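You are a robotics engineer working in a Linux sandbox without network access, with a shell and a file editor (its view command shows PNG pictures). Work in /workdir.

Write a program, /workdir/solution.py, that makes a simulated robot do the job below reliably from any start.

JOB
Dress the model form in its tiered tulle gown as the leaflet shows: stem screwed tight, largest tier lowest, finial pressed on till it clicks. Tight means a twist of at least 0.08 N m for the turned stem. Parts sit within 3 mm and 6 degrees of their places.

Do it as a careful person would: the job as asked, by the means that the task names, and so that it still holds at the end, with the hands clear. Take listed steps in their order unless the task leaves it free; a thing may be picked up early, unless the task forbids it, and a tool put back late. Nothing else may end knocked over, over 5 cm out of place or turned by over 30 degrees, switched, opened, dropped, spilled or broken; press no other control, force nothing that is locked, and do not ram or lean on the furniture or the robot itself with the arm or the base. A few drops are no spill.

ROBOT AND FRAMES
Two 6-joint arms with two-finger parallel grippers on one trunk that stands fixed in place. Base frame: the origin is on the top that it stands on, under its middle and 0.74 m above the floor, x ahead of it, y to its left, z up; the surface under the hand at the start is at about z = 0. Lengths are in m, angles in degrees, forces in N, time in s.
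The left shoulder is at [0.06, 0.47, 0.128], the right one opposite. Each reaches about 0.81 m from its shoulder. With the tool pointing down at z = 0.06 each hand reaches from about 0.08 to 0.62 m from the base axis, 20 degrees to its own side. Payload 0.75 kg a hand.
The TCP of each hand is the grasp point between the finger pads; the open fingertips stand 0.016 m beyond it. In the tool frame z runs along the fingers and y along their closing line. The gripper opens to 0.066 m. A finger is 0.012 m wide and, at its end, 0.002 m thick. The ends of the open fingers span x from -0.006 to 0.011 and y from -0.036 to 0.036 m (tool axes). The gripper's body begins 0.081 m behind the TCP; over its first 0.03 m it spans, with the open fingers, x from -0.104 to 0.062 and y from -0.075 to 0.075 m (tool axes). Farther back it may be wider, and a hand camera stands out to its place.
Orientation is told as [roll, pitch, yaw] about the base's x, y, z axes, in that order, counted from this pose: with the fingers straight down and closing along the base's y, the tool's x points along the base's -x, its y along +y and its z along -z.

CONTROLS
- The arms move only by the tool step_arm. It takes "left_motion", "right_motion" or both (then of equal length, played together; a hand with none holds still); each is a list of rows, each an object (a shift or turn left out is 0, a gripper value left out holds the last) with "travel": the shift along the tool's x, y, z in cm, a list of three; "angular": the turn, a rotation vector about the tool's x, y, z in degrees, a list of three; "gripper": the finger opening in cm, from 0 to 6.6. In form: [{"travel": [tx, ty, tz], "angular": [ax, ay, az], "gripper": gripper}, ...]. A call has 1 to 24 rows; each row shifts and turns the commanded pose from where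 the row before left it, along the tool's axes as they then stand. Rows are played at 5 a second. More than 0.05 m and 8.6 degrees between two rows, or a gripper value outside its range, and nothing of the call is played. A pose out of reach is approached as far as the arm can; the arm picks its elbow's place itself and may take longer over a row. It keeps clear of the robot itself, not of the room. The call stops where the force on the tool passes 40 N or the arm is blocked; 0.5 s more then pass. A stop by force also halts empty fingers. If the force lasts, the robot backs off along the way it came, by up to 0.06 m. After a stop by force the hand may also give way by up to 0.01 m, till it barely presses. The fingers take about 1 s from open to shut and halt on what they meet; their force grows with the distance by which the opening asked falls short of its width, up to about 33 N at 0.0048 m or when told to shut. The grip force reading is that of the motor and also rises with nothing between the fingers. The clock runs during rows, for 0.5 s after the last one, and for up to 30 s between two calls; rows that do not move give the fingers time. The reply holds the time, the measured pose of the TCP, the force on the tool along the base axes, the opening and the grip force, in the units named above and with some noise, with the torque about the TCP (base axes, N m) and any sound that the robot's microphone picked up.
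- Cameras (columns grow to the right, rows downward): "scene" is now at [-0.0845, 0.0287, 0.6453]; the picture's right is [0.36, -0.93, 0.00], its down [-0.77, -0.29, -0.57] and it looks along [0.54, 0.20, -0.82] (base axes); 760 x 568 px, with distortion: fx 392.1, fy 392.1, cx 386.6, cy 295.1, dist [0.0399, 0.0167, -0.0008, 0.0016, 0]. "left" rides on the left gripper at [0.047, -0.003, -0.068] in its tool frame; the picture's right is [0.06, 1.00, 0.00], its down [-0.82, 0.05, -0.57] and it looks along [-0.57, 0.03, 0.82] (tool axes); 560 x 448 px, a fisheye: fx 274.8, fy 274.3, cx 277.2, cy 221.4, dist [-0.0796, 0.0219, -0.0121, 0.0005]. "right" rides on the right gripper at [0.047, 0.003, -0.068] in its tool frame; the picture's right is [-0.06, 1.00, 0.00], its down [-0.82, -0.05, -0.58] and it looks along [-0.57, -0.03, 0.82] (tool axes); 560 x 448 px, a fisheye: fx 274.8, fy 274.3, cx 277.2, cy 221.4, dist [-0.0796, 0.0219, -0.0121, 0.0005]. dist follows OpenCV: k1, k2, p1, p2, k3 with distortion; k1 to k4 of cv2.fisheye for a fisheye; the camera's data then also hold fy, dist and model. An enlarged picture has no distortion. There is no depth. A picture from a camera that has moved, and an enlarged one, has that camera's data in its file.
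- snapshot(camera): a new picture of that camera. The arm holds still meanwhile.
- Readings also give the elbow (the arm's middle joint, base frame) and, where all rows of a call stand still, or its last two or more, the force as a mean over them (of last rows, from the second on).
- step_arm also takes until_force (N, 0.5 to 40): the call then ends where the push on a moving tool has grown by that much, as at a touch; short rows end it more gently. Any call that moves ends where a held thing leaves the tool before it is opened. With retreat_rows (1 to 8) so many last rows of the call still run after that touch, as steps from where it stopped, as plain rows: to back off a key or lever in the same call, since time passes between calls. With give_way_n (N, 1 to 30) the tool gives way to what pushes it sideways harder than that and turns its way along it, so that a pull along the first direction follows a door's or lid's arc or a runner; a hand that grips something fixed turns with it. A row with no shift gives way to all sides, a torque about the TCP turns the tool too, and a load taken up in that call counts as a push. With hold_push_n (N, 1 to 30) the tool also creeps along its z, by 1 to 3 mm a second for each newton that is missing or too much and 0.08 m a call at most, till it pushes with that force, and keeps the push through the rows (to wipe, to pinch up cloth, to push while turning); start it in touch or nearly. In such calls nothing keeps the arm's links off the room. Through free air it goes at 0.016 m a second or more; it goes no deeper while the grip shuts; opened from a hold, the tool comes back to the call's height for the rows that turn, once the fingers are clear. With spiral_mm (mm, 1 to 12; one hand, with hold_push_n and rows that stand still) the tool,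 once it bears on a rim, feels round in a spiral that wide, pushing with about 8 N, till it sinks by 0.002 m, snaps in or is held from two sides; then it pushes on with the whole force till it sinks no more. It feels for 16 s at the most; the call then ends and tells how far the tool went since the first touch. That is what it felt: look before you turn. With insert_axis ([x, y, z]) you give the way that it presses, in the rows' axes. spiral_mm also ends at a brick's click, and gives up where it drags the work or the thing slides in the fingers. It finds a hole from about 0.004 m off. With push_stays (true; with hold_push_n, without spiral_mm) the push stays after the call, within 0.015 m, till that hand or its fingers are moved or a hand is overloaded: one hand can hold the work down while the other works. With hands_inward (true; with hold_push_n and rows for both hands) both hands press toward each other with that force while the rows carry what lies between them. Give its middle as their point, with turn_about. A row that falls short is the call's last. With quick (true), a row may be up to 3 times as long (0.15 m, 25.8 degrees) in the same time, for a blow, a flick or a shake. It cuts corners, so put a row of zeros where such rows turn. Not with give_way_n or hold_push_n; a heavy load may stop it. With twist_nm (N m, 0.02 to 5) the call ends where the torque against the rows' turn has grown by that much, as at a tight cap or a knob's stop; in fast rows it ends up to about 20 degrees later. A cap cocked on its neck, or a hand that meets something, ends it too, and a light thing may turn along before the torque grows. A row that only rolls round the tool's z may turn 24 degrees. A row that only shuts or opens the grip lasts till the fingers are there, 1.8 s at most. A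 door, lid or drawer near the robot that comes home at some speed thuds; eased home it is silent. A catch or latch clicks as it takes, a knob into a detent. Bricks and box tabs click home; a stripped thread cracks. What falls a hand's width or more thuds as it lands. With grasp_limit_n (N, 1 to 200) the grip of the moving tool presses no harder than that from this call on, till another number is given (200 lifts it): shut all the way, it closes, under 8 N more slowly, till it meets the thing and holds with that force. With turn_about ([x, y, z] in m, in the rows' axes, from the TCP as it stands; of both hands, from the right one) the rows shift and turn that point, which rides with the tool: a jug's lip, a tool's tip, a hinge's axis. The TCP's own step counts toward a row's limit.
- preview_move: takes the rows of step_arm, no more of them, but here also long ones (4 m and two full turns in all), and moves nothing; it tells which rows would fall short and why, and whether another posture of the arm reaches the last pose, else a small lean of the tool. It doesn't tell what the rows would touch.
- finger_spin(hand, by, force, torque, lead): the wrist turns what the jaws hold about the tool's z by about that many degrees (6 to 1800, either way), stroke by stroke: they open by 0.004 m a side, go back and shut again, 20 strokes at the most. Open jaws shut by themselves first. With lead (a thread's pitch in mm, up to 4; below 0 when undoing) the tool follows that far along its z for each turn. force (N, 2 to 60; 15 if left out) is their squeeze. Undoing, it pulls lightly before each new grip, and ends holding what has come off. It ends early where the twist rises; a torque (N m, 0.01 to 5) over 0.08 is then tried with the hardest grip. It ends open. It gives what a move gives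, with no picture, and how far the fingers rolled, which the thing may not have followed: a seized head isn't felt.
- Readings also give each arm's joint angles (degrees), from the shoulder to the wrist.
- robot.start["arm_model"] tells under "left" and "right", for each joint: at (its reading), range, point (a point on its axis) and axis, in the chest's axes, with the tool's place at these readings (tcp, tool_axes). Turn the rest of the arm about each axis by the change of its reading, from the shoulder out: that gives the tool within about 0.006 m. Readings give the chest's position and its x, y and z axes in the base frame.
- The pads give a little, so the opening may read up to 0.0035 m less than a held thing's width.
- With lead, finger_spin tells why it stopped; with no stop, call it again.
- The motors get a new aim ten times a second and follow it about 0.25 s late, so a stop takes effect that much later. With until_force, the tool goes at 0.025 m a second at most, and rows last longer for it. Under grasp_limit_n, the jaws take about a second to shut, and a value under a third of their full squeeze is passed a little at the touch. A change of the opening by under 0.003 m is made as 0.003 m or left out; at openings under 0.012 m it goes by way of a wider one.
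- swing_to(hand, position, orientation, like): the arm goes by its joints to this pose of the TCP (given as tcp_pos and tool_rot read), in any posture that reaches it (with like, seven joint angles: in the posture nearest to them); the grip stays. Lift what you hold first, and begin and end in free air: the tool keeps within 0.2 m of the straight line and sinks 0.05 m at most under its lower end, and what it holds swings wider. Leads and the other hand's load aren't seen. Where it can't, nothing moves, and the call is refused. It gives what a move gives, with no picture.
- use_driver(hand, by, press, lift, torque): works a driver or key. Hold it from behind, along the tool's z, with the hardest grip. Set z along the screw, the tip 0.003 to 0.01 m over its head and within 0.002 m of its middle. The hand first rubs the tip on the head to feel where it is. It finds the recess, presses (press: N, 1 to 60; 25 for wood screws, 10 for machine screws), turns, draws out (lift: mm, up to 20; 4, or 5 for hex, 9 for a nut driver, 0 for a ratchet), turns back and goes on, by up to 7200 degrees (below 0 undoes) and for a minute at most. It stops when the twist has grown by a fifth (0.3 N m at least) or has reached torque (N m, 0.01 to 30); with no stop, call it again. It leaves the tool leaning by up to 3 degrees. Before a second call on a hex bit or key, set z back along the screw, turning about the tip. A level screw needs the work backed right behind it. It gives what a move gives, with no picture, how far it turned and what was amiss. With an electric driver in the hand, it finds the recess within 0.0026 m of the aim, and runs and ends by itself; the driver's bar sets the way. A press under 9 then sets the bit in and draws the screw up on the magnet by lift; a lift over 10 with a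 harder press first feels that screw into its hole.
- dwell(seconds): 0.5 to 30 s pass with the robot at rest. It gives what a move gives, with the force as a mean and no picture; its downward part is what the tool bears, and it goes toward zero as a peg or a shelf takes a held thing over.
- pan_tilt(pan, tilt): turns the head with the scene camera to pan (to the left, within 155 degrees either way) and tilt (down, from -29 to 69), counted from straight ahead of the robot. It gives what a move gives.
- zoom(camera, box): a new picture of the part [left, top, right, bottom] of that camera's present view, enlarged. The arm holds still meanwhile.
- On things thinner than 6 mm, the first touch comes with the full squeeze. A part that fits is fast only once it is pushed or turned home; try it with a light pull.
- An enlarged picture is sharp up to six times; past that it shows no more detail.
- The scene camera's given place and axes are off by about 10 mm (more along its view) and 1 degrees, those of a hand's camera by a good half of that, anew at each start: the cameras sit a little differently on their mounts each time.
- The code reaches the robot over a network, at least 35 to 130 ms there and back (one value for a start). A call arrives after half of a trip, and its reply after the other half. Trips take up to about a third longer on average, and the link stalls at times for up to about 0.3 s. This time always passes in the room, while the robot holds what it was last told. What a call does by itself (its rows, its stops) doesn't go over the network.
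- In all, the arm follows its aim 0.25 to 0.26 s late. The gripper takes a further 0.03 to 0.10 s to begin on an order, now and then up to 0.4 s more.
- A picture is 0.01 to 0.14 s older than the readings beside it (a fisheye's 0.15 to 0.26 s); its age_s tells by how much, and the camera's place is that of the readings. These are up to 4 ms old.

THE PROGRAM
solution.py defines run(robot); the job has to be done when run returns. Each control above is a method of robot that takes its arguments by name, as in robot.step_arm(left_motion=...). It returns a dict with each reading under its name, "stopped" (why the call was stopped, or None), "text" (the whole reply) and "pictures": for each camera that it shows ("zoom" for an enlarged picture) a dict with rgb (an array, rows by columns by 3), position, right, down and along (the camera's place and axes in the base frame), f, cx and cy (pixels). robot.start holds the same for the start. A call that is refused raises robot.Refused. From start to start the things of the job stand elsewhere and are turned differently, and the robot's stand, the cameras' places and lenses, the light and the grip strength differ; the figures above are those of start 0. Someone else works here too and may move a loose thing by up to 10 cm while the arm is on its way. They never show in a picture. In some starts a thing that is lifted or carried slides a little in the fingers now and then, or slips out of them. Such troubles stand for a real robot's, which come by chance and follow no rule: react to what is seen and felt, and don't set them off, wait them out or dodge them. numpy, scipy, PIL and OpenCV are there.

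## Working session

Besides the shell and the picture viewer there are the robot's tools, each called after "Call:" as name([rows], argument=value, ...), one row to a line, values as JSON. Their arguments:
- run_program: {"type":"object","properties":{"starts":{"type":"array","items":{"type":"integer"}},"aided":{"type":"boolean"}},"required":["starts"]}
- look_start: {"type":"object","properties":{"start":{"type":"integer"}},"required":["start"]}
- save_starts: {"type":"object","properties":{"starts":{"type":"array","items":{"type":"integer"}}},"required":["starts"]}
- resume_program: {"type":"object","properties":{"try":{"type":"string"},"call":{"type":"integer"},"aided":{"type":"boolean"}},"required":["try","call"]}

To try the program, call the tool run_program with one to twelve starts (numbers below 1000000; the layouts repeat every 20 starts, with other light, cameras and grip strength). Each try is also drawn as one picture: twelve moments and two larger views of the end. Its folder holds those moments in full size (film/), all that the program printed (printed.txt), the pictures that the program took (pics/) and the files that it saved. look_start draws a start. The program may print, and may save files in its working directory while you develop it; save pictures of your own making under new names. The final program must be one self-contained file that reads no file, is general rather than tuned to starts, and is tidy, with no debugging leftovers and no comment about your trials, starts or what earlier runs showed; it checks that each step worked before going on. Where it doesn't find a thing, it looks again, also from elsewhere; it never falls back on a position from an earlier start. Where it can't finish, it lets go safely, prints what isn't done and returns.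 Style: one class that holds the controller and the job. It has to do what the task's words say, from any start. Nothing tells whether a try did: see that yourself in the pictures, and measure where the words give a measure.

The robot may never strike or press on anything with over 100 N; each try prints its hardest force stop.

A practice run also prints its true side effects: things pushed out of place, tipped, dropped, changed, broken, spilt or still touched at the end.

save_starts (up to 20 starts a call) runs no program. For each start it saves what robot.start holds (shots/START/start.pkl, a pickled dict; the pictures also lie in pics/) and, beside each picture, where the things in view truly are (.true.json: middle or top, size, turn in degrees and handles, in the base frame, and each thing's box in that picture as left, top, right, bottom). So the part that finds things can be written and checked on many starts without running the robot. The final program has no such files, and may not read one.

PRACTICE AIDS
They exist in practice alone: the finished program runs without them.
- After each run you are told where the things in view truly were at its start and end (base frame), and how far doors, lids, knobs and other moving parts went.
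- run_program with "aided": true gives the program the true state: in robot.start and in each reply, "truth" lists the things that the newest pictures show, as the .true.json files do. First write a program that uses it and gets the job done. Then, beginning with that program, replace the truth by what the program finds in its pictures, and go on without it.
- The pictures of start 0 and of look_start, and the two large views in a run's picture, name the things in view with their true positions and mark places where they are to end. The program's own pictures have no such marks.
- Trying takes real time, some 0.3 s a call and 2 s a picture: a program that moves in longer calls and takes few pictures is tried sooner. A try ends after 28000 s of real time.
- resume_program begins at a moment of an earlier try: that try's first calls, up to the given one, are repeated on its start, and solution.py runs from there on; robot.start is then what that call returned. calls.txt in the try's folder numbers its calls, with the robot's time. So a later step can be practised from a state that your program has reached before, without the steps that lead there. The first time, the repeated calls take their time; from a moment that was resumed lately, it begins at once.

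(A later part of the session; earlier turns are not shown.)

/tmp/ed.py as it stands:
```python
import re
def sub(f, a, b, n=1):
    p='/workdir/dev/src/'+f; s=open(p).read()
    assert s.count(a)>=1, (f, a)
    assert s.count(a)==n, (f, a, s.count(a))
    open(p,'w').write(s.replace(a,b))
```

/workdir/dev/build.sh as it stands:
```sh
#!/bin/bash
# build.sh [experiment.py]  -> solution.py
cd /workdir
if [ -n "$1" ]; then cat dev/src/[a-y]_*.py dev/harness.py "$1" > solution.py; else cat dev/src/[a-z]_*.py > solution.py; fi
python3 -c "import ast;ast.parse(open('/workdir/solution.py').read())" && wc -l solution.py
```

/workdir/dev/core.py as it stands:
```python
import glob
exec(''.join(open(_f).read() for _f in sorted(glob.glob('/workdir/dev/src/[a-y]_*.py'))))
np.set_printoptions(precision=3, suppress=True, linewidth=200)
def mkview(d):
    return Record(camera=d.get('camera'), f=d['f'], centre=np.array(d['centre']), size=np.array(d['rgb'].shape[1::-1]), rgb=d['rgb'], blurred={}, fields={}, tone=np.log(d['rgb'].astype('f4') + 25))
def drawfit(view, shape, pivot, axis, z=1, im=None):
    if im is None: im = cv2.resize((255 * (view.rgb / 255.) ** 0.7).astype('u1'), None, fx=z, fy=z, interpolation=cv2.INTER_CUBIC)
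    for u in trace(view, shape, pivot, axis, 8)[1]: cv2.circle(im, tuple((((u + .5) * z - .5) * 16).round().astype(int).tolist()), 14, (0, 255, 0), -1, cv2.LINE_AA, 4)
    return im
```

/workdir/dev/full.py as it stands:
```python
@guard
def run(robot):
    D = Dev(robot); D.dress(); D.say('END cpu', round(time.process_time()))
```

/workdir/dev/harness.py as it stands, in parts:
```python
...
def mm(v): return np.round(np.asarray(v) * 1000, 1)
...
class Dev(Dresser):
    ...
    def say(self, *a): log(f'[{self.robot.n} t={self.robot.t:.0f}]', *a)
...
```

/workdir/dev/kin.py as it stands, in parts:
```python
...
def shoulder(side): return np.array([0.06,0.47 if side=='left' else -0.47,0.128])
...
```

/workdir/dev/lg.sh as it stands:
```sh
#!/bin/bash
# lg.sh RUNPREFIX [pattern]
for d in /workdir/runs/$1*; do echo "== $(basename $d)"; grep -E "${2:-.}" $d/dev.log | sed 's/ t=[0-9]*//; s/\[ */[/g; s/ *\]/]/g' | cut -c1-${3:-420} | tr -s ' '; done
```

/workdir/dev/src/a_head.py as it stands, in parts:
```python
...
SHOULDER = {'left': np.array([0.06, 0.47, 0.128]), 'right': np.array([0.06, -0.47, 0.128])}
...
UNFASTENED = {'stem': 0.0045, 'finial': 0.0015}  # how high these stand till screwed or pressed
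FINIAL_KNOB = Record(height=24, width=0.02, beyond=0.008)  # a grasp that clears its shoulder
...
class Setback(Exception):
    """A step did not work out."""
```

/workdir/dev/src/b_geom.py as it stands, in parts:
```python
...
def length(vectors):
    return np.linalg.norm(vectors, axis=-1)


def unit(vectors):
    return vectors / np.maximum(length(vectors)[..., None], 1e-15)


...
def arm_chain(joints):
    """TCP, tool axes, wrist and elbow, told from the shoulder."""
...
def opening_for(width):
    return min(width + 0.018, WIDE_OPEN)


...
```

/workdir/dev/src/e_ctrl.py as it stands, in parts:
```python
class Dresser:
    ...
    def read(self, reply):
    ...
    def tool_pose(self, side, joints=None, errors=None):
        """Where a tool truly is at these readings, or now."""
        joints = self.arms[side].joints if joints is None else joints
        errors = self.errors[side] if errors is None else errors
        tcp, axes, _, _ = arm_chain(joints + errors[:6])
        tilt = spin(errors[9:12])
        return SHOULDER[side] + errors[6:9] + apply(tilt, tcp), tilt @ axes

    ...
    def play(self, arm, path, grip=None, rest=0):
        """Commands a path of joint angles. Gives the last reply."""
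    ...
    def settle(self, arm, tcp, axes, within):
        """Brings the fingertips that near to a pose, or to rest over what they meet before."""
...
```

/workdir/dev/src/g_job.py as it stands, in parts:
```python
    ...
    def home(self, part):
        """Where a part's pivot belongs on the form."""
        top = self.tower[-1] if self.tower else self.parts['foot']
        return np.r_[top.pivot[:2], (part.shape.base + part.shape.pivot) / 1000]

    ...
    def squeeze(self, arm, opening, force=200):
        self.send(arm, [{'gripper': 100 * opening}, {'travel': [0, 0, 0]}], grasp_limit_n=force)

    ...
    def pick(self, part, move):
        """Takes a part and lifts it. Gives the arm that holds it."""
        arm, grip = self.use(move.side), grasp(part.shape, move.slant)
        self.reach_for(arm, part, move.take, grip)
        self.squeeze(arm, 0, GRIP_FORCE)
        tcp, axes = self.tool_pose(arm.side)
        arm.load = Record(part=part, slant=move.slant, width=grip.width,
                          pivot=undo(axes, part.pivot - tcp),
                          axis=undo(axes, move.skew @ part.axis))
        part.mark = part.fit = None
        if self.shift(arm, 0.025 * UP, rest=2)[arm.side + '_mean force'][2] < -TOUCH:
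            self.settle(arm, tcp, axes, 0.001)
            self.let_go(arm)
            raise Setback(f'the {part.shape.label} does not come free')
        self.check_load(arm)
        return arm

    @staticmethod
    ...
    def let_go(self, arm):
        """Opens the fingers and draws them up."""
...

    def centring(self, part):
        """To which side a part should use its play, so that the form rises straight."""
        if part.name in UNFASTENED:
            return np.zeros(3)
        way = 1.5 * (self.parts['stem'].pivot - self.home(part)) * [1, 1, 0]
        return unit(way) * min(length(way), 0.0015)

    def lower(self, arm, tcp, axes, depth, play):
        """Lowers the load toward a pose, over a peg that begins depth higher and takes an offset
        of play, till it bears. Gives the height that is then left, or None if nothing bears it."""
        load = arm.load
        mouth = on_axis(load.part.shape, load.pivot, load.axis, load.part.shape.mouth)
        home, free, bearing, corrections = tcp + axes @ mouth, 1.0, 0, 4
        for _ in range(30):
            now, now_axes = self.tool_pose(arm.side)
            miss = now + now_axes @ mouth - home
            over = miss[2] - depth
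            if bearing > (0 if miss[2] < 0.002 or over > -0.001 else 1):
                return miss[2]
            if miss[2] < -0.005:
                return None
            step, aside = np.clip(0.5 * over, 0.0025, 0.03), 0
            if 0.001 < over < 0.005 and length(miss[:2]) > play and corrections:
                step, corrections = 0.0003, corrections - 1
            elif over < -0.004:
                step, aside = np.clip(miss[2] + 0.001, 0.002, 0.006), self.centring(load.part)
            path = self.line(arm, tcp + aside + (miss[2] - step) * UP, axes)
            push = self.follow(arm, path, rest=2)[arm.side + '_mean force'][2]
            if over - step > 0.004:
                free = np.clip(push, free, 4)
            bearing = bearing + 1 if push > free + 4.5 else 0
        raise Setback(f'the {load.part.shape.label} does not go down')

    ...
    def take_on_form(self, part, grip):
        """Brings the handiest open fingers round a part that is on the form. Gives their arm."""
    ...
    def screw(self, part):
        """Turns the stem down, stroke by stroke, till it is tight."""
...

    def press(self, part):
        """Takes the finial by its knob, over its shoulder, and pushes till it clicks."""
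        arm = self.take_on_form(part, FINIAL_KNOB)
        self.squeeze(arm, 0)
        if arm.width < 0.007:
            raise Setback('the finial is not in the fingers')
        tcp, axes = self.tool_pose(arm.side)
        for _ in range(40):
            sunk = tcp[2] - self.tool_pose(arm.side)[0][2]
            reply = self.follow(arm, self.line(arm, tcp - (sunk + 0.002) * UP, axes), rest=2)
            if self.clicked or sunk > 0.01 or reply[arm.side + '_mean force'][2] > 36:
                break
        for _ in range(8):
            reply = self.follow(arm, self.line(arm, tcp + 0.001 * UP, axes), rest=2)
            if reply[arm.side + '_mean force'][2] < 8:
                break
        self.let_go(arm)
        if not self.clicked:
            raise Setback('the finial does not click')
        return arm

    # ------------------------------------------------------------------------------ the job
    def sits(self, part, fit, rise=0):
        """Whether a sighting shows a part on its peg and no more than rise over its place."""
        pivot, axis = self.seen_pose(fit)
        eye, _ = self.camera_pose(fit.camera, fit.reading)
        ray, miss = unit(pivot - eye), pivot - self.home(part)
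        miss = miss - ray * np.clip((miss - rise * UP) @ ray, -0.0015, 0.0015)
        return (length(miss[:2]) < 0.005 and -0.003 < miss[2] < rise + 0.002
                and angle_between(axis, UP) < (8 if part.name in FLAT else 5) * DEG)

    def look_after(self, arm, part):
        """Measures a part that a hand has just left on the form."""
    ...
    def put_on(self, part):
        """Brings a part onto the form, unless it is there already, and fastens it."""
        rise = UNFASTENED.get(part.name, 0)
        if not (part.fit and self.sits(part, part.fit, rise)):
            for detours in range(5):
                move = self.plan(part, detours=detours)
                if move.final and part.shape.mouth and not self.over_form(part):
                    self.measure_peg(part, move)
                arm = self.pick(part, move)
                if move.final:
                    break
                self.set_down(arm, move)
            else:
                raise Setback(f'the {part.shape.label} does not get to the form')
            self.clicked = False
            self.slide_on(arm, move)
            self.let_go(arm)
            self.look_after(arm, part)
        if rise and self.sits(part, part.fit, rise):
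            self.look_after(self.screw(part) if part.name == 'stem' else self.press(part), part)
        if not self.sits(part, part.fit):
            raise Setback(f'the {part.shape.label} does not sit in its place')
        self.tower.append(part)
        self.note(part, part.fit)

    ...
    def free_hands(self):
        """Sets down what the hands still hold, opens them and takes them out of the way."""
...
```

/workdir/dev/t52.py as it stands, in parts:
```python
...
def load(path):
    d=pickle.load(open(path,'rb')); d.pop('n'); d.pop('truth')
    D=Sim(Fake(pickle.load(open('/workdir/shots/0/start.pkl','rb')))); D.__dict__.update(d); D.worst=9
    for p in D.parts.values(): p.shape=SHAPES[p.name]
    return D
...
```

```bash
cd /workdir/dev; ./lg.sh 049_start163 '.' 300 | awk '/MOVE finial left from \[305/{f=1} f'; python3 - <<'EOF'
import numpy as np
M=np.loadtxt('/workdir/runs/049_start163/moves.txt')
from core import *
for r in M[M[:,0]>788]:
    q=r[34:40]; t=arm_chain(q)[0]+SHOULDER['left']; ta=arm_chain(r[28:34])[0]+SHOULDER['left']
    print(int(r[0]),int(r[2]),(t*1000).round(1),((ta-t)*1000).round(1),r[40:43].round(1))
EOF
```

```text
[779] MOVE finial left from [305. 433. 10.] FORM [286. 77. 273.] lean -38.0 52.0 
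[781] fit left finial r15 pw 0.55 at [303.9 433.1 8.9] mv [-0.6 -0.2 -1.5] tilt 89.8 dt 0.2
[786] fit left finial r8 pw 0.54 at [305.3 434.2 36.3] mv [-0.2 1.2 0.5] tilt 89.6 dt 0.3
[786] picked load [0.4 0.4 14.1] F [0.06 0.01 -2.55] w 18.7 ff 19.8
[788] fit left finial r8 pw 0.67 at [288.3 76.5 303.] mv [-0.6 0.2 -0.3] tilt 1.1 dt 0.4
[789] fit left choker r6 pw 0.44 at [286.3 78.1 256.6] mv [0.1 0.7 1.1] tilt 1.0 dt 1.0
[796] LOWER finial left 1.3 -0.8,-0.3,17.1:1.2 0.4,-0.2,12.5:1.3 0.0,0.6,10.6:0.3 0.1,0.8,7.9:1.8 0.3,-0.4,7.8:3.4 -1.0,0.2,2.1:1.8 1.1,-1.9,1.3:6.0
[799] fit left finial r10 pw 0.60 at [286.5 77. 274.7] mv [0.4 -0.6 1.7] tilt 0.6 dt 0.6
[800] CHECKPOINT press
[802] fit left finial r15 pw 0.67 at [286. 77.2 275.2] mv [-0.5 0.2 0.5] tilt 0.6 dt 0.2
[808] settle 0.8 z 278.7 0.7,1.2,2.9:2 0.0,0.8,1.2:2 -0.5,0.5,-1.7:2 -0.3,-0.1,-1.3:-2 -0.4,-0.4,-0.9:-1
 [817] step_arm NOTE heard: snap
[821] PRESS 292.8:8:w13.0 291.8:11:w13.0 292.4:8:w13.0 292.6:6:w13.0 292.4:8:w13.0 292.0:9:w13.0 291.9:12:w13.0 291.3:14:w13.0 291.5:9:w13.0 291.6:5:w13.0
[822] fit left finial r10 pw 0.68 at [285.8 75.6 273.7] mv [-0.2 -2. 0.7] tilt 0.5 dt 0.5
[822] DONE finial [285.9 75.4 273.2] None
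[825] PRINT The form is dressed.
[825] END cpu 32
790 1 [273.1  88.4 286.4] [-2.6  5.1  9.8] [ 1.5 -3.   1.2]
791 1 [274.4  88.8 281.6] [-2.9  5.2  9.9] [ 2.  -3.1  1.3]
792 1 [274.1  89.6 279.8] [-1.8  2.5  2.1] [-0.1 -0.2  0.3]
793 1 [274.2  89.7 277.2] [-1.6  1.  -2.3] [ 0.2 -0.   1.8]
794 1 [274.4  88.6 277. ] [-2.3  0.7 -4.2] [0.4 0.6 3.4]
795 1 [273.2  89.2 271.4] [-1.3  0.5 -1. ] [ 0.1 -0.4  1.8]
796 1 [275.3  87.4 270.3] [-1.8  2.3 -3.7] [ 0.2 -0.4  6. ]
798 0 [274.   87.6 304.4] [-4.7  5.5 16.2] [-0.1 -0.6 -1.5]
801 0 [271.1  80.9 341.3] [-0.   2.   2.7] [-2.   3.2 -3. ]
803 0 [274.7  80.9 315.2] [-3.3  8.9 13.5] [ 2.5 -4.   2.7]
804 0 [274.6  83.2 292.5] [-3.8  7.1 10.3] [ 1.4 -3.3  1.5]
805 0 [273.9  82.9 290.8] [-3.5  4.5  5.1] [ 2.1 -2.7  1.8]
806 0 [273.4  82.6 287.9] [-1.4  1.2 -1.3] [ 0.7 -0.5  1.8]
807 0 [273.6  82.  288.4] [-1.   1.4  0.6] [-1.7  3.5 -2.5]
808 0 [273.5  81.7 288.8] [-1.1  3.   5.1] [-0.4  1.  -0.9]
810 0 [272.6  81.3 288.7] [-1.4  5.2  2.9] [ 1.8 -2.7  7.7]
811 0 [273.3  81.9 287.7] [-1.1  3.1 -3.8] [ 1.6 -2.3 11.1]
812 0 [273.2  82.6 288.3] [-1.7  1.1 -4.8] [-0.7  1.4  7.5]
813 0 [272.7  82.6 288.6] [-1.9 -0.3 -7. ] [-0.6  1.7  6.4]
814 0 [272.9  82.1 288.3] [-2.1 -1.2 -8.5] [-0.5  2.1  8.2]
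815 0 [272.6  80.8 288. ] [ -2.1  -0.6 -10.2] [-1.2  2.5  9.2]
816 0 [273.5  81.4 287.8] [ -2.9   0.4 -14.3] [-0.2  1.1 12.5]
817 0 [272.4  80.5 287.3] [ -2.9   0.9 -15.7] [ 0.2 -0.2 14.3]
818 0 [272.5  81.7 287.6] [-1.7 -0.3 -9.1] [-0.8  3.1  8.6]
819 0 [272.8  81.9 287.7] [-1.8 -0.6 -5.5] [-1.5  3.3  5.4]
821 0 [274.1  77.6 331.5] [-1.3  0.1  3.1] [-2.4  3.5 -2.9]
825 0 [279.2 494.9 280.3] [-3.5  4.9 -0.6] [2.5 0.1 1.2]
```

```bash
cd /workdir/dev; cat > t57.py <<'EOF'
import glob,re,sys,pickle,numpy as np
from core import *
for d in sorted(sum([glob.glob('/workdir/runs/'+a+'*') for a in sys.argv[1:]],[])):
    L=open(d+'/dev.log').read().split('\n'); P={}; pre=None
    for i,l in enumerate(L):
        m=re.search(r'DONE (\w+) \[(.*?)\]',l)
        if m: P[m.group(1)]=np.array(m.group(2).split(),float)
        if 'CHECKPOINT press' in l: n=re.match(r'\[(\d+)',l).group(1)
    if 'finial' not in P: continue
    S=pickle.load(open(f'{d}/states/{n}.pkl','rb')); st=S['parts']['stem'].pivot*1000
    o=lambda p:'(%4.1f,%4.1f)'%tuple((p-st)[:2])
    print(d[14:],'bodice',o(S['parts']['bodice'].pivot*1000),'choker',o(S['parts']['choker'].pivot*1000),'before',o(S['parts']['finial'].pivot*1000),'after',o(P['finial']),'%.1f'%length((P['finial']-st)[:2]))
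EOF
python3 t57.py 044 045 047 048 049
```

```text
044_start120 bodice (-0.5,-0.7) choker ( 0.1, 0.2) before ( 0.1,-0.4) after (-0.1,-0.2) 0.2
044_start121 bodice ( 0.5, 0.1) choker ( 0.5, 0.1) before ( 0.5,-0.3) after ( 0.9, 0.1) 0.9
044_start122 bodice (-0.0,-0.9) choker ( 0.0,-0.2) before ( 0.4, 0.1) after ( 0.1,-0.4) 0.4
044_start123 bodice (-0.8, 0.5) choker ( 0.1,-0.4) before (-0.7, 0.3) after (-0.2,-0.0) 0.2
044_start124 bodice ( 0.1,-0.3) choker (-0.2,-0.5) before (-0.1,-0.7) after ( 0.1,-0.5) 0.5
044_start125 bodice (-0.2, 0.1) choker ( 0.2,-0.5) before (-0.0,-0.3) after ( 0.1,-0.2) 0.3
044_start126 bodice (-0.1,-0.3) choker ( 0.3,-0.3) before ( 0.0,-0.4) after (-0.0,-0.7) 0.7
044_start127 bodice ( 0.1, 0.7) choker (-0.0, 0.0) before ( 0.2, 0.6) after (-0.5,-0.8) 1.0
044_start128 bodice (-0.3,-1.5) choker ( 0.4,-0.5) before ( 0.1,-0.2) after ( 0.0,-0.6) 0.6
044_start129 bodice (-0.6,-0.0) choker (-1.0,-1.6) before ( 0.1,-1.2) after (-0.2,-1.3) 1.4
044_start130 bodice (-0.0,-0.1) choker ( 0.2,-0.2) before ( 0.2,-0.3) after ( 0.0,-0.5) 0.5
044_start131 bodice (-0.3,-0.4) choker (-0.6, 0.1) before (-0.6, 0.3) after (-0.4,-0.1) 0.5
045_start129 bodice (-0.4,-0.4) choker (-0.2, 0.2) before ( 0.0,-0.6) after (-0.4,-0.2) 0.5
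045_start132 bodice (-0.1, 0.7) choker ( 0.8,-0.1) before ( 1.0, 0.7) after ( 1.3,-0.2) 1.3
045_start133 bodice (-0.3, 0.4) choker ( 0.1,-0.4) before ( 0.2,-0.1) after (-0.1,-0.1) 0.2
045_start134 bodice (-0.9,-0.4) choker (-0.1,-0.3) before (-0.4, 0.1) after ( 0.2,-0.8) 0.8
045_start135 bodice ( 0.3,-0.2) choker ( 0.2,-0.0) before ( 0.5, 0.1) after ( 0.6,-0.2) 0.6
045_start136 bodice ( 0.1,-0.5) choker ( 0.2,-0.8) before (-0.1,-0.1) after ( 0.5,-0.8) 0.9
045_start137 bodice ( 0.6,-0.6) choker (-0.3, 0.0) before (-0.2, 0.2) after (-0.1, 0.3) 0.4
045_start138 bodice ( 0.3, 0.1) choker ( 0.2,-0.3) before (-0.0,-0.4) after (-0.0,-0.7) 0.7
045_start139 bodice ( 0.5,-0.3) choker ( 0.1,-0.4) before (-0.0,-0.4) after ( 0.6,-0.2) 0.6
045_start141 bodice (-0.9,-0.4) choker ( 0.0,-0.2) before (-0.5, 0.1) after (-0.9,-0.0) 0.9
045_start142 bodice (-0.4,-0.4) choker (-0.3,-0.5) before (-0.0,-0.1) after ( 0.0,-0.1) 0.1
047_start143 bodice ( 0.2,-0.0) choker ( 0.0,-0.3) before (-0.5, 0.1) after (-0.2,-1.1) 1.1
047_start144 bodice (-0.3,-0.5) choker ( 0.3,-0.0) before (-0.2,-0.4) after ( 0.3,-0.1) 0.3
047_start145 bodice (-0.0, 0.1) choker (-0.1,-0.2) before (-0.3, 0.6) after ( 0.2, 0.2) 0.2
047_start146 bodice (-0.2,-0.0) choker (-0.3,-0.1) before (-0.5, 0.1) after (-0.5, 0.0) 0.5
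047_start147 bodice (-0.4, 0.1) choker ( 0.2,-0.4) before (-0.1, 0.2) after (-1.2,-0.7) 1.4
047_start148 bodice ( 0.1, 0.4) choker (-0.1,-0.1) before ( 0.4, 0.3) after ( 0.0, 0.9) 0.9
047_start149 bodice ( 0.6, 0.1) choker (-0.2, 0.6) before ( 0.3, 0.8) after ( 1.0,-0.0) 1.0
047_start150 bodice (-0.0,-0.5) choker (-0.3, 0.2) before ( 0.2,-0.5) after (-0.1,-0.2) 0.2
047_start151 bodice (-0.1, 0.1) choker (-0.5, 0.5) before (-0.3, 0.9) after ( 0.0, 0.7) 0.7
048_start153 bodice (-0.1,-0.8) choker ( 0.3,-0.4) before ( 0.5,-0.1) after ( 0.5,-0.7) 0.8
048_start155 bodice (-0.1,-0.7) choker ( 0.1,-0.1) before (-0.5,-0.0) after (-0.1,-0.2) 0.2
048_start156 bodice (-0.7,-0.8) choker (-0.4, 0.0) before (-0.7, 0.1) after (-0.2, 0.2) 0.3
048_start157 bodice (-0.0,-0.4) choker (-0.5,-0.0) before (-0.3, 0.4) after (-0.5,-0.0) 0.5
048_start158 bodice (-0.4,-0.1) choker (-0.0, 0.3) before (-0.2, 0.1) after ( 0.1,-0.4) 0.4
048_start159 bodice (-0.7,-0.5) choker ( 0.3,-0.1) before ( 0.2, 0.2) after ( 0.2, 0.1) 0.2
048_start160 bodice (-0.1,-0.5) choker ( 0.6,-0.5) before ( 0.7,-0.2) after ( 0.2,-0.3) 0.3
048_start161 bodice ( 0.1,-0.5) choker ( 0.3,-0.3) before ( 0.3,-0.4) after ( 0.6,-0.4) 0.7
048_start162 bodice ( 0.7,-0.4) choker ( 0.1,-0.4) before ( 0.7, 0.7) after ( 0.1,-0.3) 0.3
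048_start191 bodice ( 0.3,-0.6) choker ( 0.1, 0.1) before ( 0.4,-0.0) after ( 0.3,-0.0) 0.3
048_start192 bodice (-0.3, 0.4) choker ( 0.1,-0.0) before (-0.4, 0.1) after ( 0.0,-2.0) 2.0
049_start163 bodice ( 0.3,-0.4) choker ( 0.0,-0.4) before ( 0.4,-1.0) after (-0.1,-2.6) 2.6
049_start164 bodice (-0.9,-0.6) choker ( 0.5,-0.4) before ( 0.7,-0.6) after ( 0.3,-0.7) 0.8
049_start165 bodice ( 0.5,-0.5) choker (-0.0,-0.8) before ( 0.3,-0.6) after ( 0.5,-0.8) 1.0
049_start166 bodice (-0.0,-0.1) choker (-0.7,-0.0) before (-0.8,-0.4) after (-0.4,-0.4) 0.5
049_start167 bodice (-0.4,-0.0) choker (-0.0,-0.2) before ( 0.3, 0.1) after ( 0.3,-0.0) 0.3
049_start168 bodice (-0.1, 0.1) choker ( 0.1,-0.3) before ( 0.3, 0.2) after ( 0.0,-0.3) 0.3
049_start169 bodice ( 0.3,-0.0) choker (-0.4,-0.5) before (-0.0, 0.2) after ( 0.8,-0.6) 1.0
049_start170 bodice ( 0.8,-0.3) choker ( 0.1,-0.2) before (-0.3,-0.6) after (-0.1,-0.7) 0.7
049_start173 bodice (-0.8,-1.2) choker (-0.6,-0.8) before (-0.9,-0.4) after (-0.8,-0.9) 1.2
049_start174 bodice (-0.1,-1.0) choker (-0.5,-0.1) before (-0.7,-0.7) after (-0.5,-0.1) 0.5
049_start211 bodice ( 0.2,-0.8) choker (-0.1, 0.3) before (-0.5, 0.1) after ( 0.0, 0.1) 0.1
049_start212 bodice ( 1.0, 0.6) choker ( 0.3, 0.4) before ( 0.5, 0.3) after ( 1.2,-0.9) 1.5
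```

```bash
cd /workdir/dev; python3 - <<'EOF'
exec(open('/tmp/ed.py').read())
sub('g_job.py', """                self.let_go(arm)
                return arm
            self.squeeze(arm, opening_for(arm.width))
""", """                self.let_go(arm)
                self.look_after(arm, part)
                return
            self.squeeze(arm, opening_for(arm.width))
""")
sub('g_job.py', '''    def press(self, part):
        """Takes the finial by its knob, over its shoulder, and pushes till it clicks."""
        arm = self.take_on_form(part, FINIAL_KNOB)
        self.squeeze(arm, 0)
        if arm.width < 0.007:
            raise Setback('the finial is not in the fingers')
        tcp, axes = self.tool_pose(arm.side)
''', '''    def take_knob(self, part):
        """Grips the finial by its knob, over its shoulder. Gives the arm and the tool's pose."""
        arm = self.take_on_form(part, FINIAL_KNOB)
        self.squeeze(arm, 0)
        if arm.width < 0.007:
            raise Setback('the finial is not in the fingers')
        return arm, *self.tool_pose(arm.side)

    def press(self, part):
        """Pushes the finial down till it clicks."""
        arm, tcp, axes = self.take_knob(part)
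''')
sub('g_job.py', '''            raise Setback('the finial does not click')
        return arm
''', '''            raise Setback('the finial does not click')
        self.look_after(arm, part)

    def straighten(self, part):
        """Eases the finial over the stem, if the parts between have shifted in their play."""
        for _ in range(3):
            if length(self.to_stem(part.pivot, 1)) < 0.0018:
                return
            arm, tcp, axes = self.take_knob(part)
            self.settle(arm, tcp + self.to_stem(part.pivot, 0.003), axes, 0.0006)
            self.let_go(arm)
            self.look_after(arm, part)
''')
sub('g_job.py', '''    def centring(self, part):
        """To which side a part should use its play, so that the form rises straight."""
        if part.name in UNFASTENED:
            return np.zeros(3)
        way = 1.5 * (self.parts['stem'].pivot - self.home(part)) * [1, 1, 0]
        return unit(way) * min(length(way), 0.0015)
''', '''    def to_stem(self, point, most=np.inf):
        """The level way from a point to the stem's axis, or so much of it."""
        way = (self.parts['stem'].pivot - point) * [1, 1, 0]
        return unit(way) * min(length(way), most)
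''')
sub('g_job.py', "self.to_stem(part.pivot, 1))", "self.to_stem(part.pivot))")
sub('g_job.py', '''        of play, till it bears. Gives the height that is then left, or None if nothing bears it."""
        load = arm.load
''', '''        of play, till it bears. Once on the peg, it uses its play so that the form rises straight.
        Gives the height that is then left, or None if nothing bears it."""
        load = arm.load
        inward = 0 if load.part.name in UNFASTENED else self.to_stem(self.home(load.part), 0.001)
''')
sub('g_job.py', "0.002, 0.006), self.centring(load.part)", "0.002, 0.006), 1.5 * inward")
sub('g_job.py', """        if rise and self.sits(part, part.fit, rise):
            self.look_after(self.screw(part) if part.name == 'stem' else self.press(part), part)
""", """        if part.name == 'stem' and self.sits(part, part.fit, rise):
            self.screw(part)
        elif part.name == 'finial' and self.sits(part, part.fit, rise):
            self.press(part)
            self.straighten(part)
""")
EOF
cat > r1.py <<'EOF'
@guard
def run(robot):
    D = Dev(robot, '/workdir/runs/049_start163/states/800.pkl'); p = D.parts['finial']
    D.press(p); D.say('OFF', mm(D.to_stem(p.pivot))); D.straighten(p); D.say('OFF', mm(D.to_stem(p.pivot))); D.tower.append(p); D.free_hands()
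EOF
./build.sh dev/r1.py
```

```text
1892 solution.py
```

Call:
resume_program(try="049_start163", call=800)

```text
start 163: the program ran to its end; ended at 860 s after 26 calls; force stops 0; side effects: none; picture: runs/050_start163/film.png
truly, at the start (base frame, m): model form foot middle [0.273, 0.075, 0.017], turned -2.0 degrees; hoop cage middle [0.269, -0.127, 0.038], turned -45.0 degrees; largest tulle tier middle [0.386, 0.451, 0.056], turned 89.0 degrees; large tulle tier middle [0.44, 0.255, 0.046], turned 90.0 degrees; medium tulle tier middle [0.47, -0.157, 0.04], turned 106.0 degrees; small tulle tier middle [0.413, 0.036, 0.033], turned 65.0 degrees; satin sash middle [0.189, 0.306, 0.014], turned -99.0 degrees; model bodice middle [0.247, 0.428, 0.04], turned -16.0 degrees; neck ruff middle [0.294, 0.269, 0.006], turned -112.0 degrees; pearl choker middle [0.153, 0.047, 0.004], turned -27.0 degrees; turned stem middle [0.316, 0.188, 0.014], turned -135.0 degrees; neck finial middle [0.209, 0.246, 0.01], turned -149.0 degrees; feed block middle [0.445, -0.5, 0.027], turned -90.0 degrees; rubber buffer middle [0.295, -0.418, 0.007], turned -90.0 degrees; thumb nut middle [0.445, -0.595, 0.008], turned 90.0 degrees; fluter yoke middle [0.39, -0.325, 0.014], turned -90.0 degrees
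truly, at the end (base frame, m): model form foot middle [0.274, 0.074, 0.017], turned -3.0 degrees; hoop cage middle [0.274, 0.073, 0.058], turned -36.0 degrees; largest tulle tier middle [0.274, 0.073, 0.062], turned 28.0 degrees; large tulle tier middle [0.274, 0.072, 0.094], turned 60.0 degrees; medium tulle tier middle [0.274, 0.073, 0.123], turned 135.0 degrees; small tulle tier middle [0.274, 0.073, 0.152], turned 104.0 degrees; satin sash middle [0.274, 0.073, 0.186], turned -130.0 degrees; model bodice middle [0.273, 0.072, 0.228], turned -66.0 degrees; neck ruff middle [0.275, 0.073, 0.246], turned -133.0 degrees; pearl choker middle [0.274, 0.073, 0.255], turned -22.0 degrees; turned stem middle [0.274, 0.074, 0.046], turned 133.0 degrees; neck finial middle [0.275, 0.073, 0.273], turned 133.0 degrees; rubber buffer middle [0.295, -0.418, 0.007], turned -90.0 degrees; half bearing middle [0.22, -0.418, 0.008], turned -90.0 degrees; feed block middle [0.445, -0.5, 0.027], turned -90.0 degrees; rubber buffer middle [0.295, -0.362, 0.007], turned -90.0 degrees
```

```bash
cd /workdir/dev; ./lg.sh 050 '.' 300; cat > r1.py <<'EOF'
@guard
def run(robot):
    D = Dev(robot, '/workdir/runs/049_start163/states/800.pkl'); p = D.parts['finial']
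    D.press(p); true = D.parts['stem'].pivot.copy(); mark = D.parts['stem'].mark; D.parts['stem'].mark = D.parts['stem'].fit = None
    for way in ([0, -2.5], [0, 0], [2.2, 0], [-0.5, 0], [-1.8, 1.8], [0.3, -0.3], [0, -2.8], [0, 0]):
        D.parts['stem'].pivot = true + np.r_[way, 0] / 1000
        D.say('AIM', way, 'OFF', mm(D.to_stem(p.pivot))); D.straighten(p); D.say('   -> OFF', mm(D.to_stem(p.pivot)), 'z', mm(p.pivot[2]))
    D.tower.append(p); D.free_hands()
EOF
./build.sh dev/r1.py
```

```text
== 050_start163
[801] CHECKPOINT press
[803] fit left finial r15 pw 0.67 at [286.2 77.1 275.] mv [-0.3 0.2 0.3] tilt 0.6 dt 0.2
[808] settle 0.8 z 278.4 -0.7,-0.7,3.0:2 -1.0,0.3,0.1:3 0.0,1.0,0.0:1 -0.1,0.7,0.1:-1
 [818] step_arm NOTE heard: snap
[823] fit left finial r10 pw 0.65 at [286.1 77.3 273.8] mv [0. -0.3 0.8] tilt 0.1 dt 0.1
[823] PRESS 293.6:4:w13.0 293.3:11:w13.0 293.1:12:w13.0 293.1:11:w13.0 293.1:11:w13.0 293.1:13:w13.0 293.0:12:w13.0 292.9:14:w13.0 291.7:19:w13.0 292.0:9:w13.0 292.1:7:w13.0
[823] OFF [-0. 0.7 -0.]
[823] OFF [-0. 0.7 -0.]
1896 solution.py
```

Call:
resume_program(try="049_start163", call=800)

```text
start 163: the program ran to its end; ended at 973 s after 123 calls; force stops 0; side effects: none; picture: runs/051_start163/film.png
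truly, at the start (base frame, m): model form foot middle [0.273, 0.075, 0.017], turned -2.0 degrees; hoop cage middle [0.269, -0.127, 0.038], turned -45.0 degrees; largest tulle tier middle [0.386, 0.451, 0.056], turned 89.0 degrees; large tulle tier middle [0.44, 0.255, 0.046], turned 90.0 degrees; medium tulle tier middle [0.47, -0.157, 0.04], turned 106.0 degrees; small tulle tier middle [0.413, 0.036, 0.033], turned 65.0 degrees; satin sash middle [0.189, 0.306, 0.014], turned -99.0 degrees; model bodice middle [0.247, 0.428, 0.04], turned -16.0 degrees; neck ruff middle [0.294, 0.269, 0.006], turned -112.0 degrees; pearl choker middle [0.153, 0.047, 0.004], turned -27.0 degrees; turned stem middle [0.316, 0.188, 0.014], turned -135.0 degrees; neck finial middle [0.209, 0.246, 0.01], turned -149.0 degrees; feed block middle [0.445, -0.5, 0.027], turned -90.0 degrees; rubber buffer middle [0.295, -0.418, 0.007], turned -90.0 degrees; thumb nut middle [0.445, -0.595, 0.008], turned 90.0 degrees; fluter yoke middle [0.39, -0.325, 0.014], turned -90.0 degrees
truly, at the end (base frame, m): largest tulle tier middle [0.274, 0.073, 0.062], turned 28.0 degrees; large tulle tier middle [0.273, 0.073, 0.094], turned 60.0 degrees; medium tulle tier middle [0.274, 0.073, 0.123], turned 135.0 degrees; small tulle tier middle [0.274, 0.073, 0.152], turned 104.0 degrees; satin sash middle [0.274, 0.073, 0.186], turned -131.0 degrees; model bodice middle [0.273, 0.072, 0.228], turned -66.0 degrees; neck ruff middle [0.274, 0.073, 0.246], turned -133.0 degrees; pearl choker middle [0.274, 0.072, 0.255], turned -22.0 degrees; neck finial middle [0.274, 0.072, 0.273], turned 133.0 degrees; rubber buffer middle [0.295, -0.418, 0.007], turned -90.0 degrees; half bearing middle [0.22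, -0.418, 0.008], turned -90.0 degrees; feed block middle [0.445, -0.5, 0.027], turned -90.0 degrees; rubber buffer middle [0.295, -0.362, 0.007], turned -90.0 degrees; half bearing middle [0.22, -0.362, 0.008], turned -90.0 degrees; double bearing middle [0.295, -0.306, 0.015], turned -90.0 degrees; fluter yoke middle [0.39, -0.325, 0.014], turned -90.0 degrees
```

```bash
cd /workdir/dev; ./lg.sh 051 'AIM|OFF|settle|r10|PRINT|Error' 250
```

```text
== 051_start163
[813] settle 0.8 z 278.4 0.9,1.0,3.0:2 -1.3,-0.6,-0.7:3 -1.5,-0.1,0.4:-2 0.3,0.0,1.9:-2 0.1,0.8,-1.6:2 -0.5,-0.5,-2.6:-0 0.5,0.2,-2.5:-1 0.4,0.7,-2.1:-2 0.7,0.4,1.3:-2
[826] fit left finial r10 pw 0.68 at [286. 77.4 273.9] mv [-0. -0.2 0.9] tilt 0.1 dt 0.1
[826] AIM [0, -2.5] OFF [0. -1.9 -0.]
[836] settle 0.8 z 277.5 1.1,-0.7,-0.1:2 -0.2,-0.3,1.0:2 1.0,0.7,0.8:1 0.9,0.9,0.5:-0 0.7,0.1,-1.7:-2 -0.2,-1.3,0.1:2 -0.3,-0.5,0.1:3
[842] fit left finial r10 pw 0.68 at [286. 76.1 273.8] mv [-0. -1.5 0.8] tilt 0.1 dt 0.1
[842] -> OFF [-0. -0.6 -0.] z 273.8
[842] AIM [0, 0] OFF [-0. 1.9 -0.]
[854] settle 0.6 z 277.1 -0.2,0.1,1.3:1 -0.3,1.4,0.5:2 -0.1,0.6,1.5:-0 0.1,0.3,1.0:-0 0.2,-0.3,0.2:0
[857] fit left finial r10 pw 0.64 at [286.9 77.5 273.9] mv [0.9 -0.1 0.9] tilt 0.1 dt 0.1
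[857] -> OFF [-0.9 0.5 -0.] z 273.9
[857] AIM [2.2, 0] OFF [1.3 0.5 -0.]
[857] -> OFF [1.3 0.5 -0.] z 273.9
[857] AIM [-0.5, 0] OFF [-1.4 0.5 -0.]
[857] -> OFF [-1.4 0.5 -0.] z 273.9
[857] AIM [-1.8, 1.8] OFF [-2.7 2.3 -0.]
[866] settle 0.8 z 277.3 1.1,0.5,-0.4:2 0.6,0.9,-0.2:2 0.5,0.4,-1.6:2 -0.9,0.5,-1.6:-2 -0.9,0.4,0.9:-3 0.1,0.2,1.4:-3
[871] settle 0.6 z 278.9 -0.3,0.9,0.1:3 -0.8,0.2,0.3:0 -1.0,0.5,-0.1:-0 0.3,-0.5,-0.1:0
[874] fit left finial r10 pw 0.67 at [285.5 77.8 273.7] mv [-0.6 0.2 0.7] tilt 0.2 dt 0.2
[886] settle 0.6 z 277.8 -0.9,-0.4,0.2:3 -0.9,-0.3,0.2:1 -0.6,0.1,0.2:3 0.3,-0.1,0.1:3
[889] fit left finial r10 pw 0.66 at [285.2 78.2 273.9] mv [-0.9 0.6 0.9] tilt 0.2 dt 0.2
[898] settle 0.8 z 277.3 -0.4,-0.2,2.1:2 -0.9,-0.3,2.0:0 0.6,1.1,-2.6:-2 -1.0,-1.7,1.1:-1 -1.1,-1.2,1.7:3 0.5,-0.1,-0.1:2
[903] fit left finial r10 pw 0.60 at [285.4 78.5 273.8] mv [-0.6 0.9 0.8] tilt 0.6 dt 0.6
[903] -> OFF [-1.2 1.3 -0.] z 273.8
[903] AIM [0.3, -0.3] OFF [0.9 -0.8 -0.]
[903] -> OFF [0.9 -0.8 -0.] z 273.8
[903] AIM [0, -2.8] OFF [0.6 -3.3 -0.]
[912] settle 0.8 z 277.3 1.6,1.0,-0.5:2 0.2,0.8,-0.2:2 -0.2,-0.5,1.6:2 -1.7,1.3,0.9:-2 -0.9,0.2,-1.5:-2 0.5,-0.9,-0.7:0
[917] settle 0.6 z 277.5 1.1,1.4,0.1:0 0.4,0.6,0.2:-0 0.0,-1.8,0.2:-0 -0.4,0.3,0.2:2
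[920] fit left finial r10 pw 0.69 at [285.7 76.7 273.9] mv [-0.3 -0.8 0.9] tilt 0.2 dt 0.2
[920] -> OFF [0.3 -1.6 -0.] z 273.9
[920] AIM [0, 0] OFF [0.3 1.2 -0.]
[920] -> OFF [0.3 1.2 -0.] z 273.9
```

```bash
cd /workdir/dev; cp -r src/* src_bak7/; ./build.sh dev/full.py
```

```text
1891 solution.py
```

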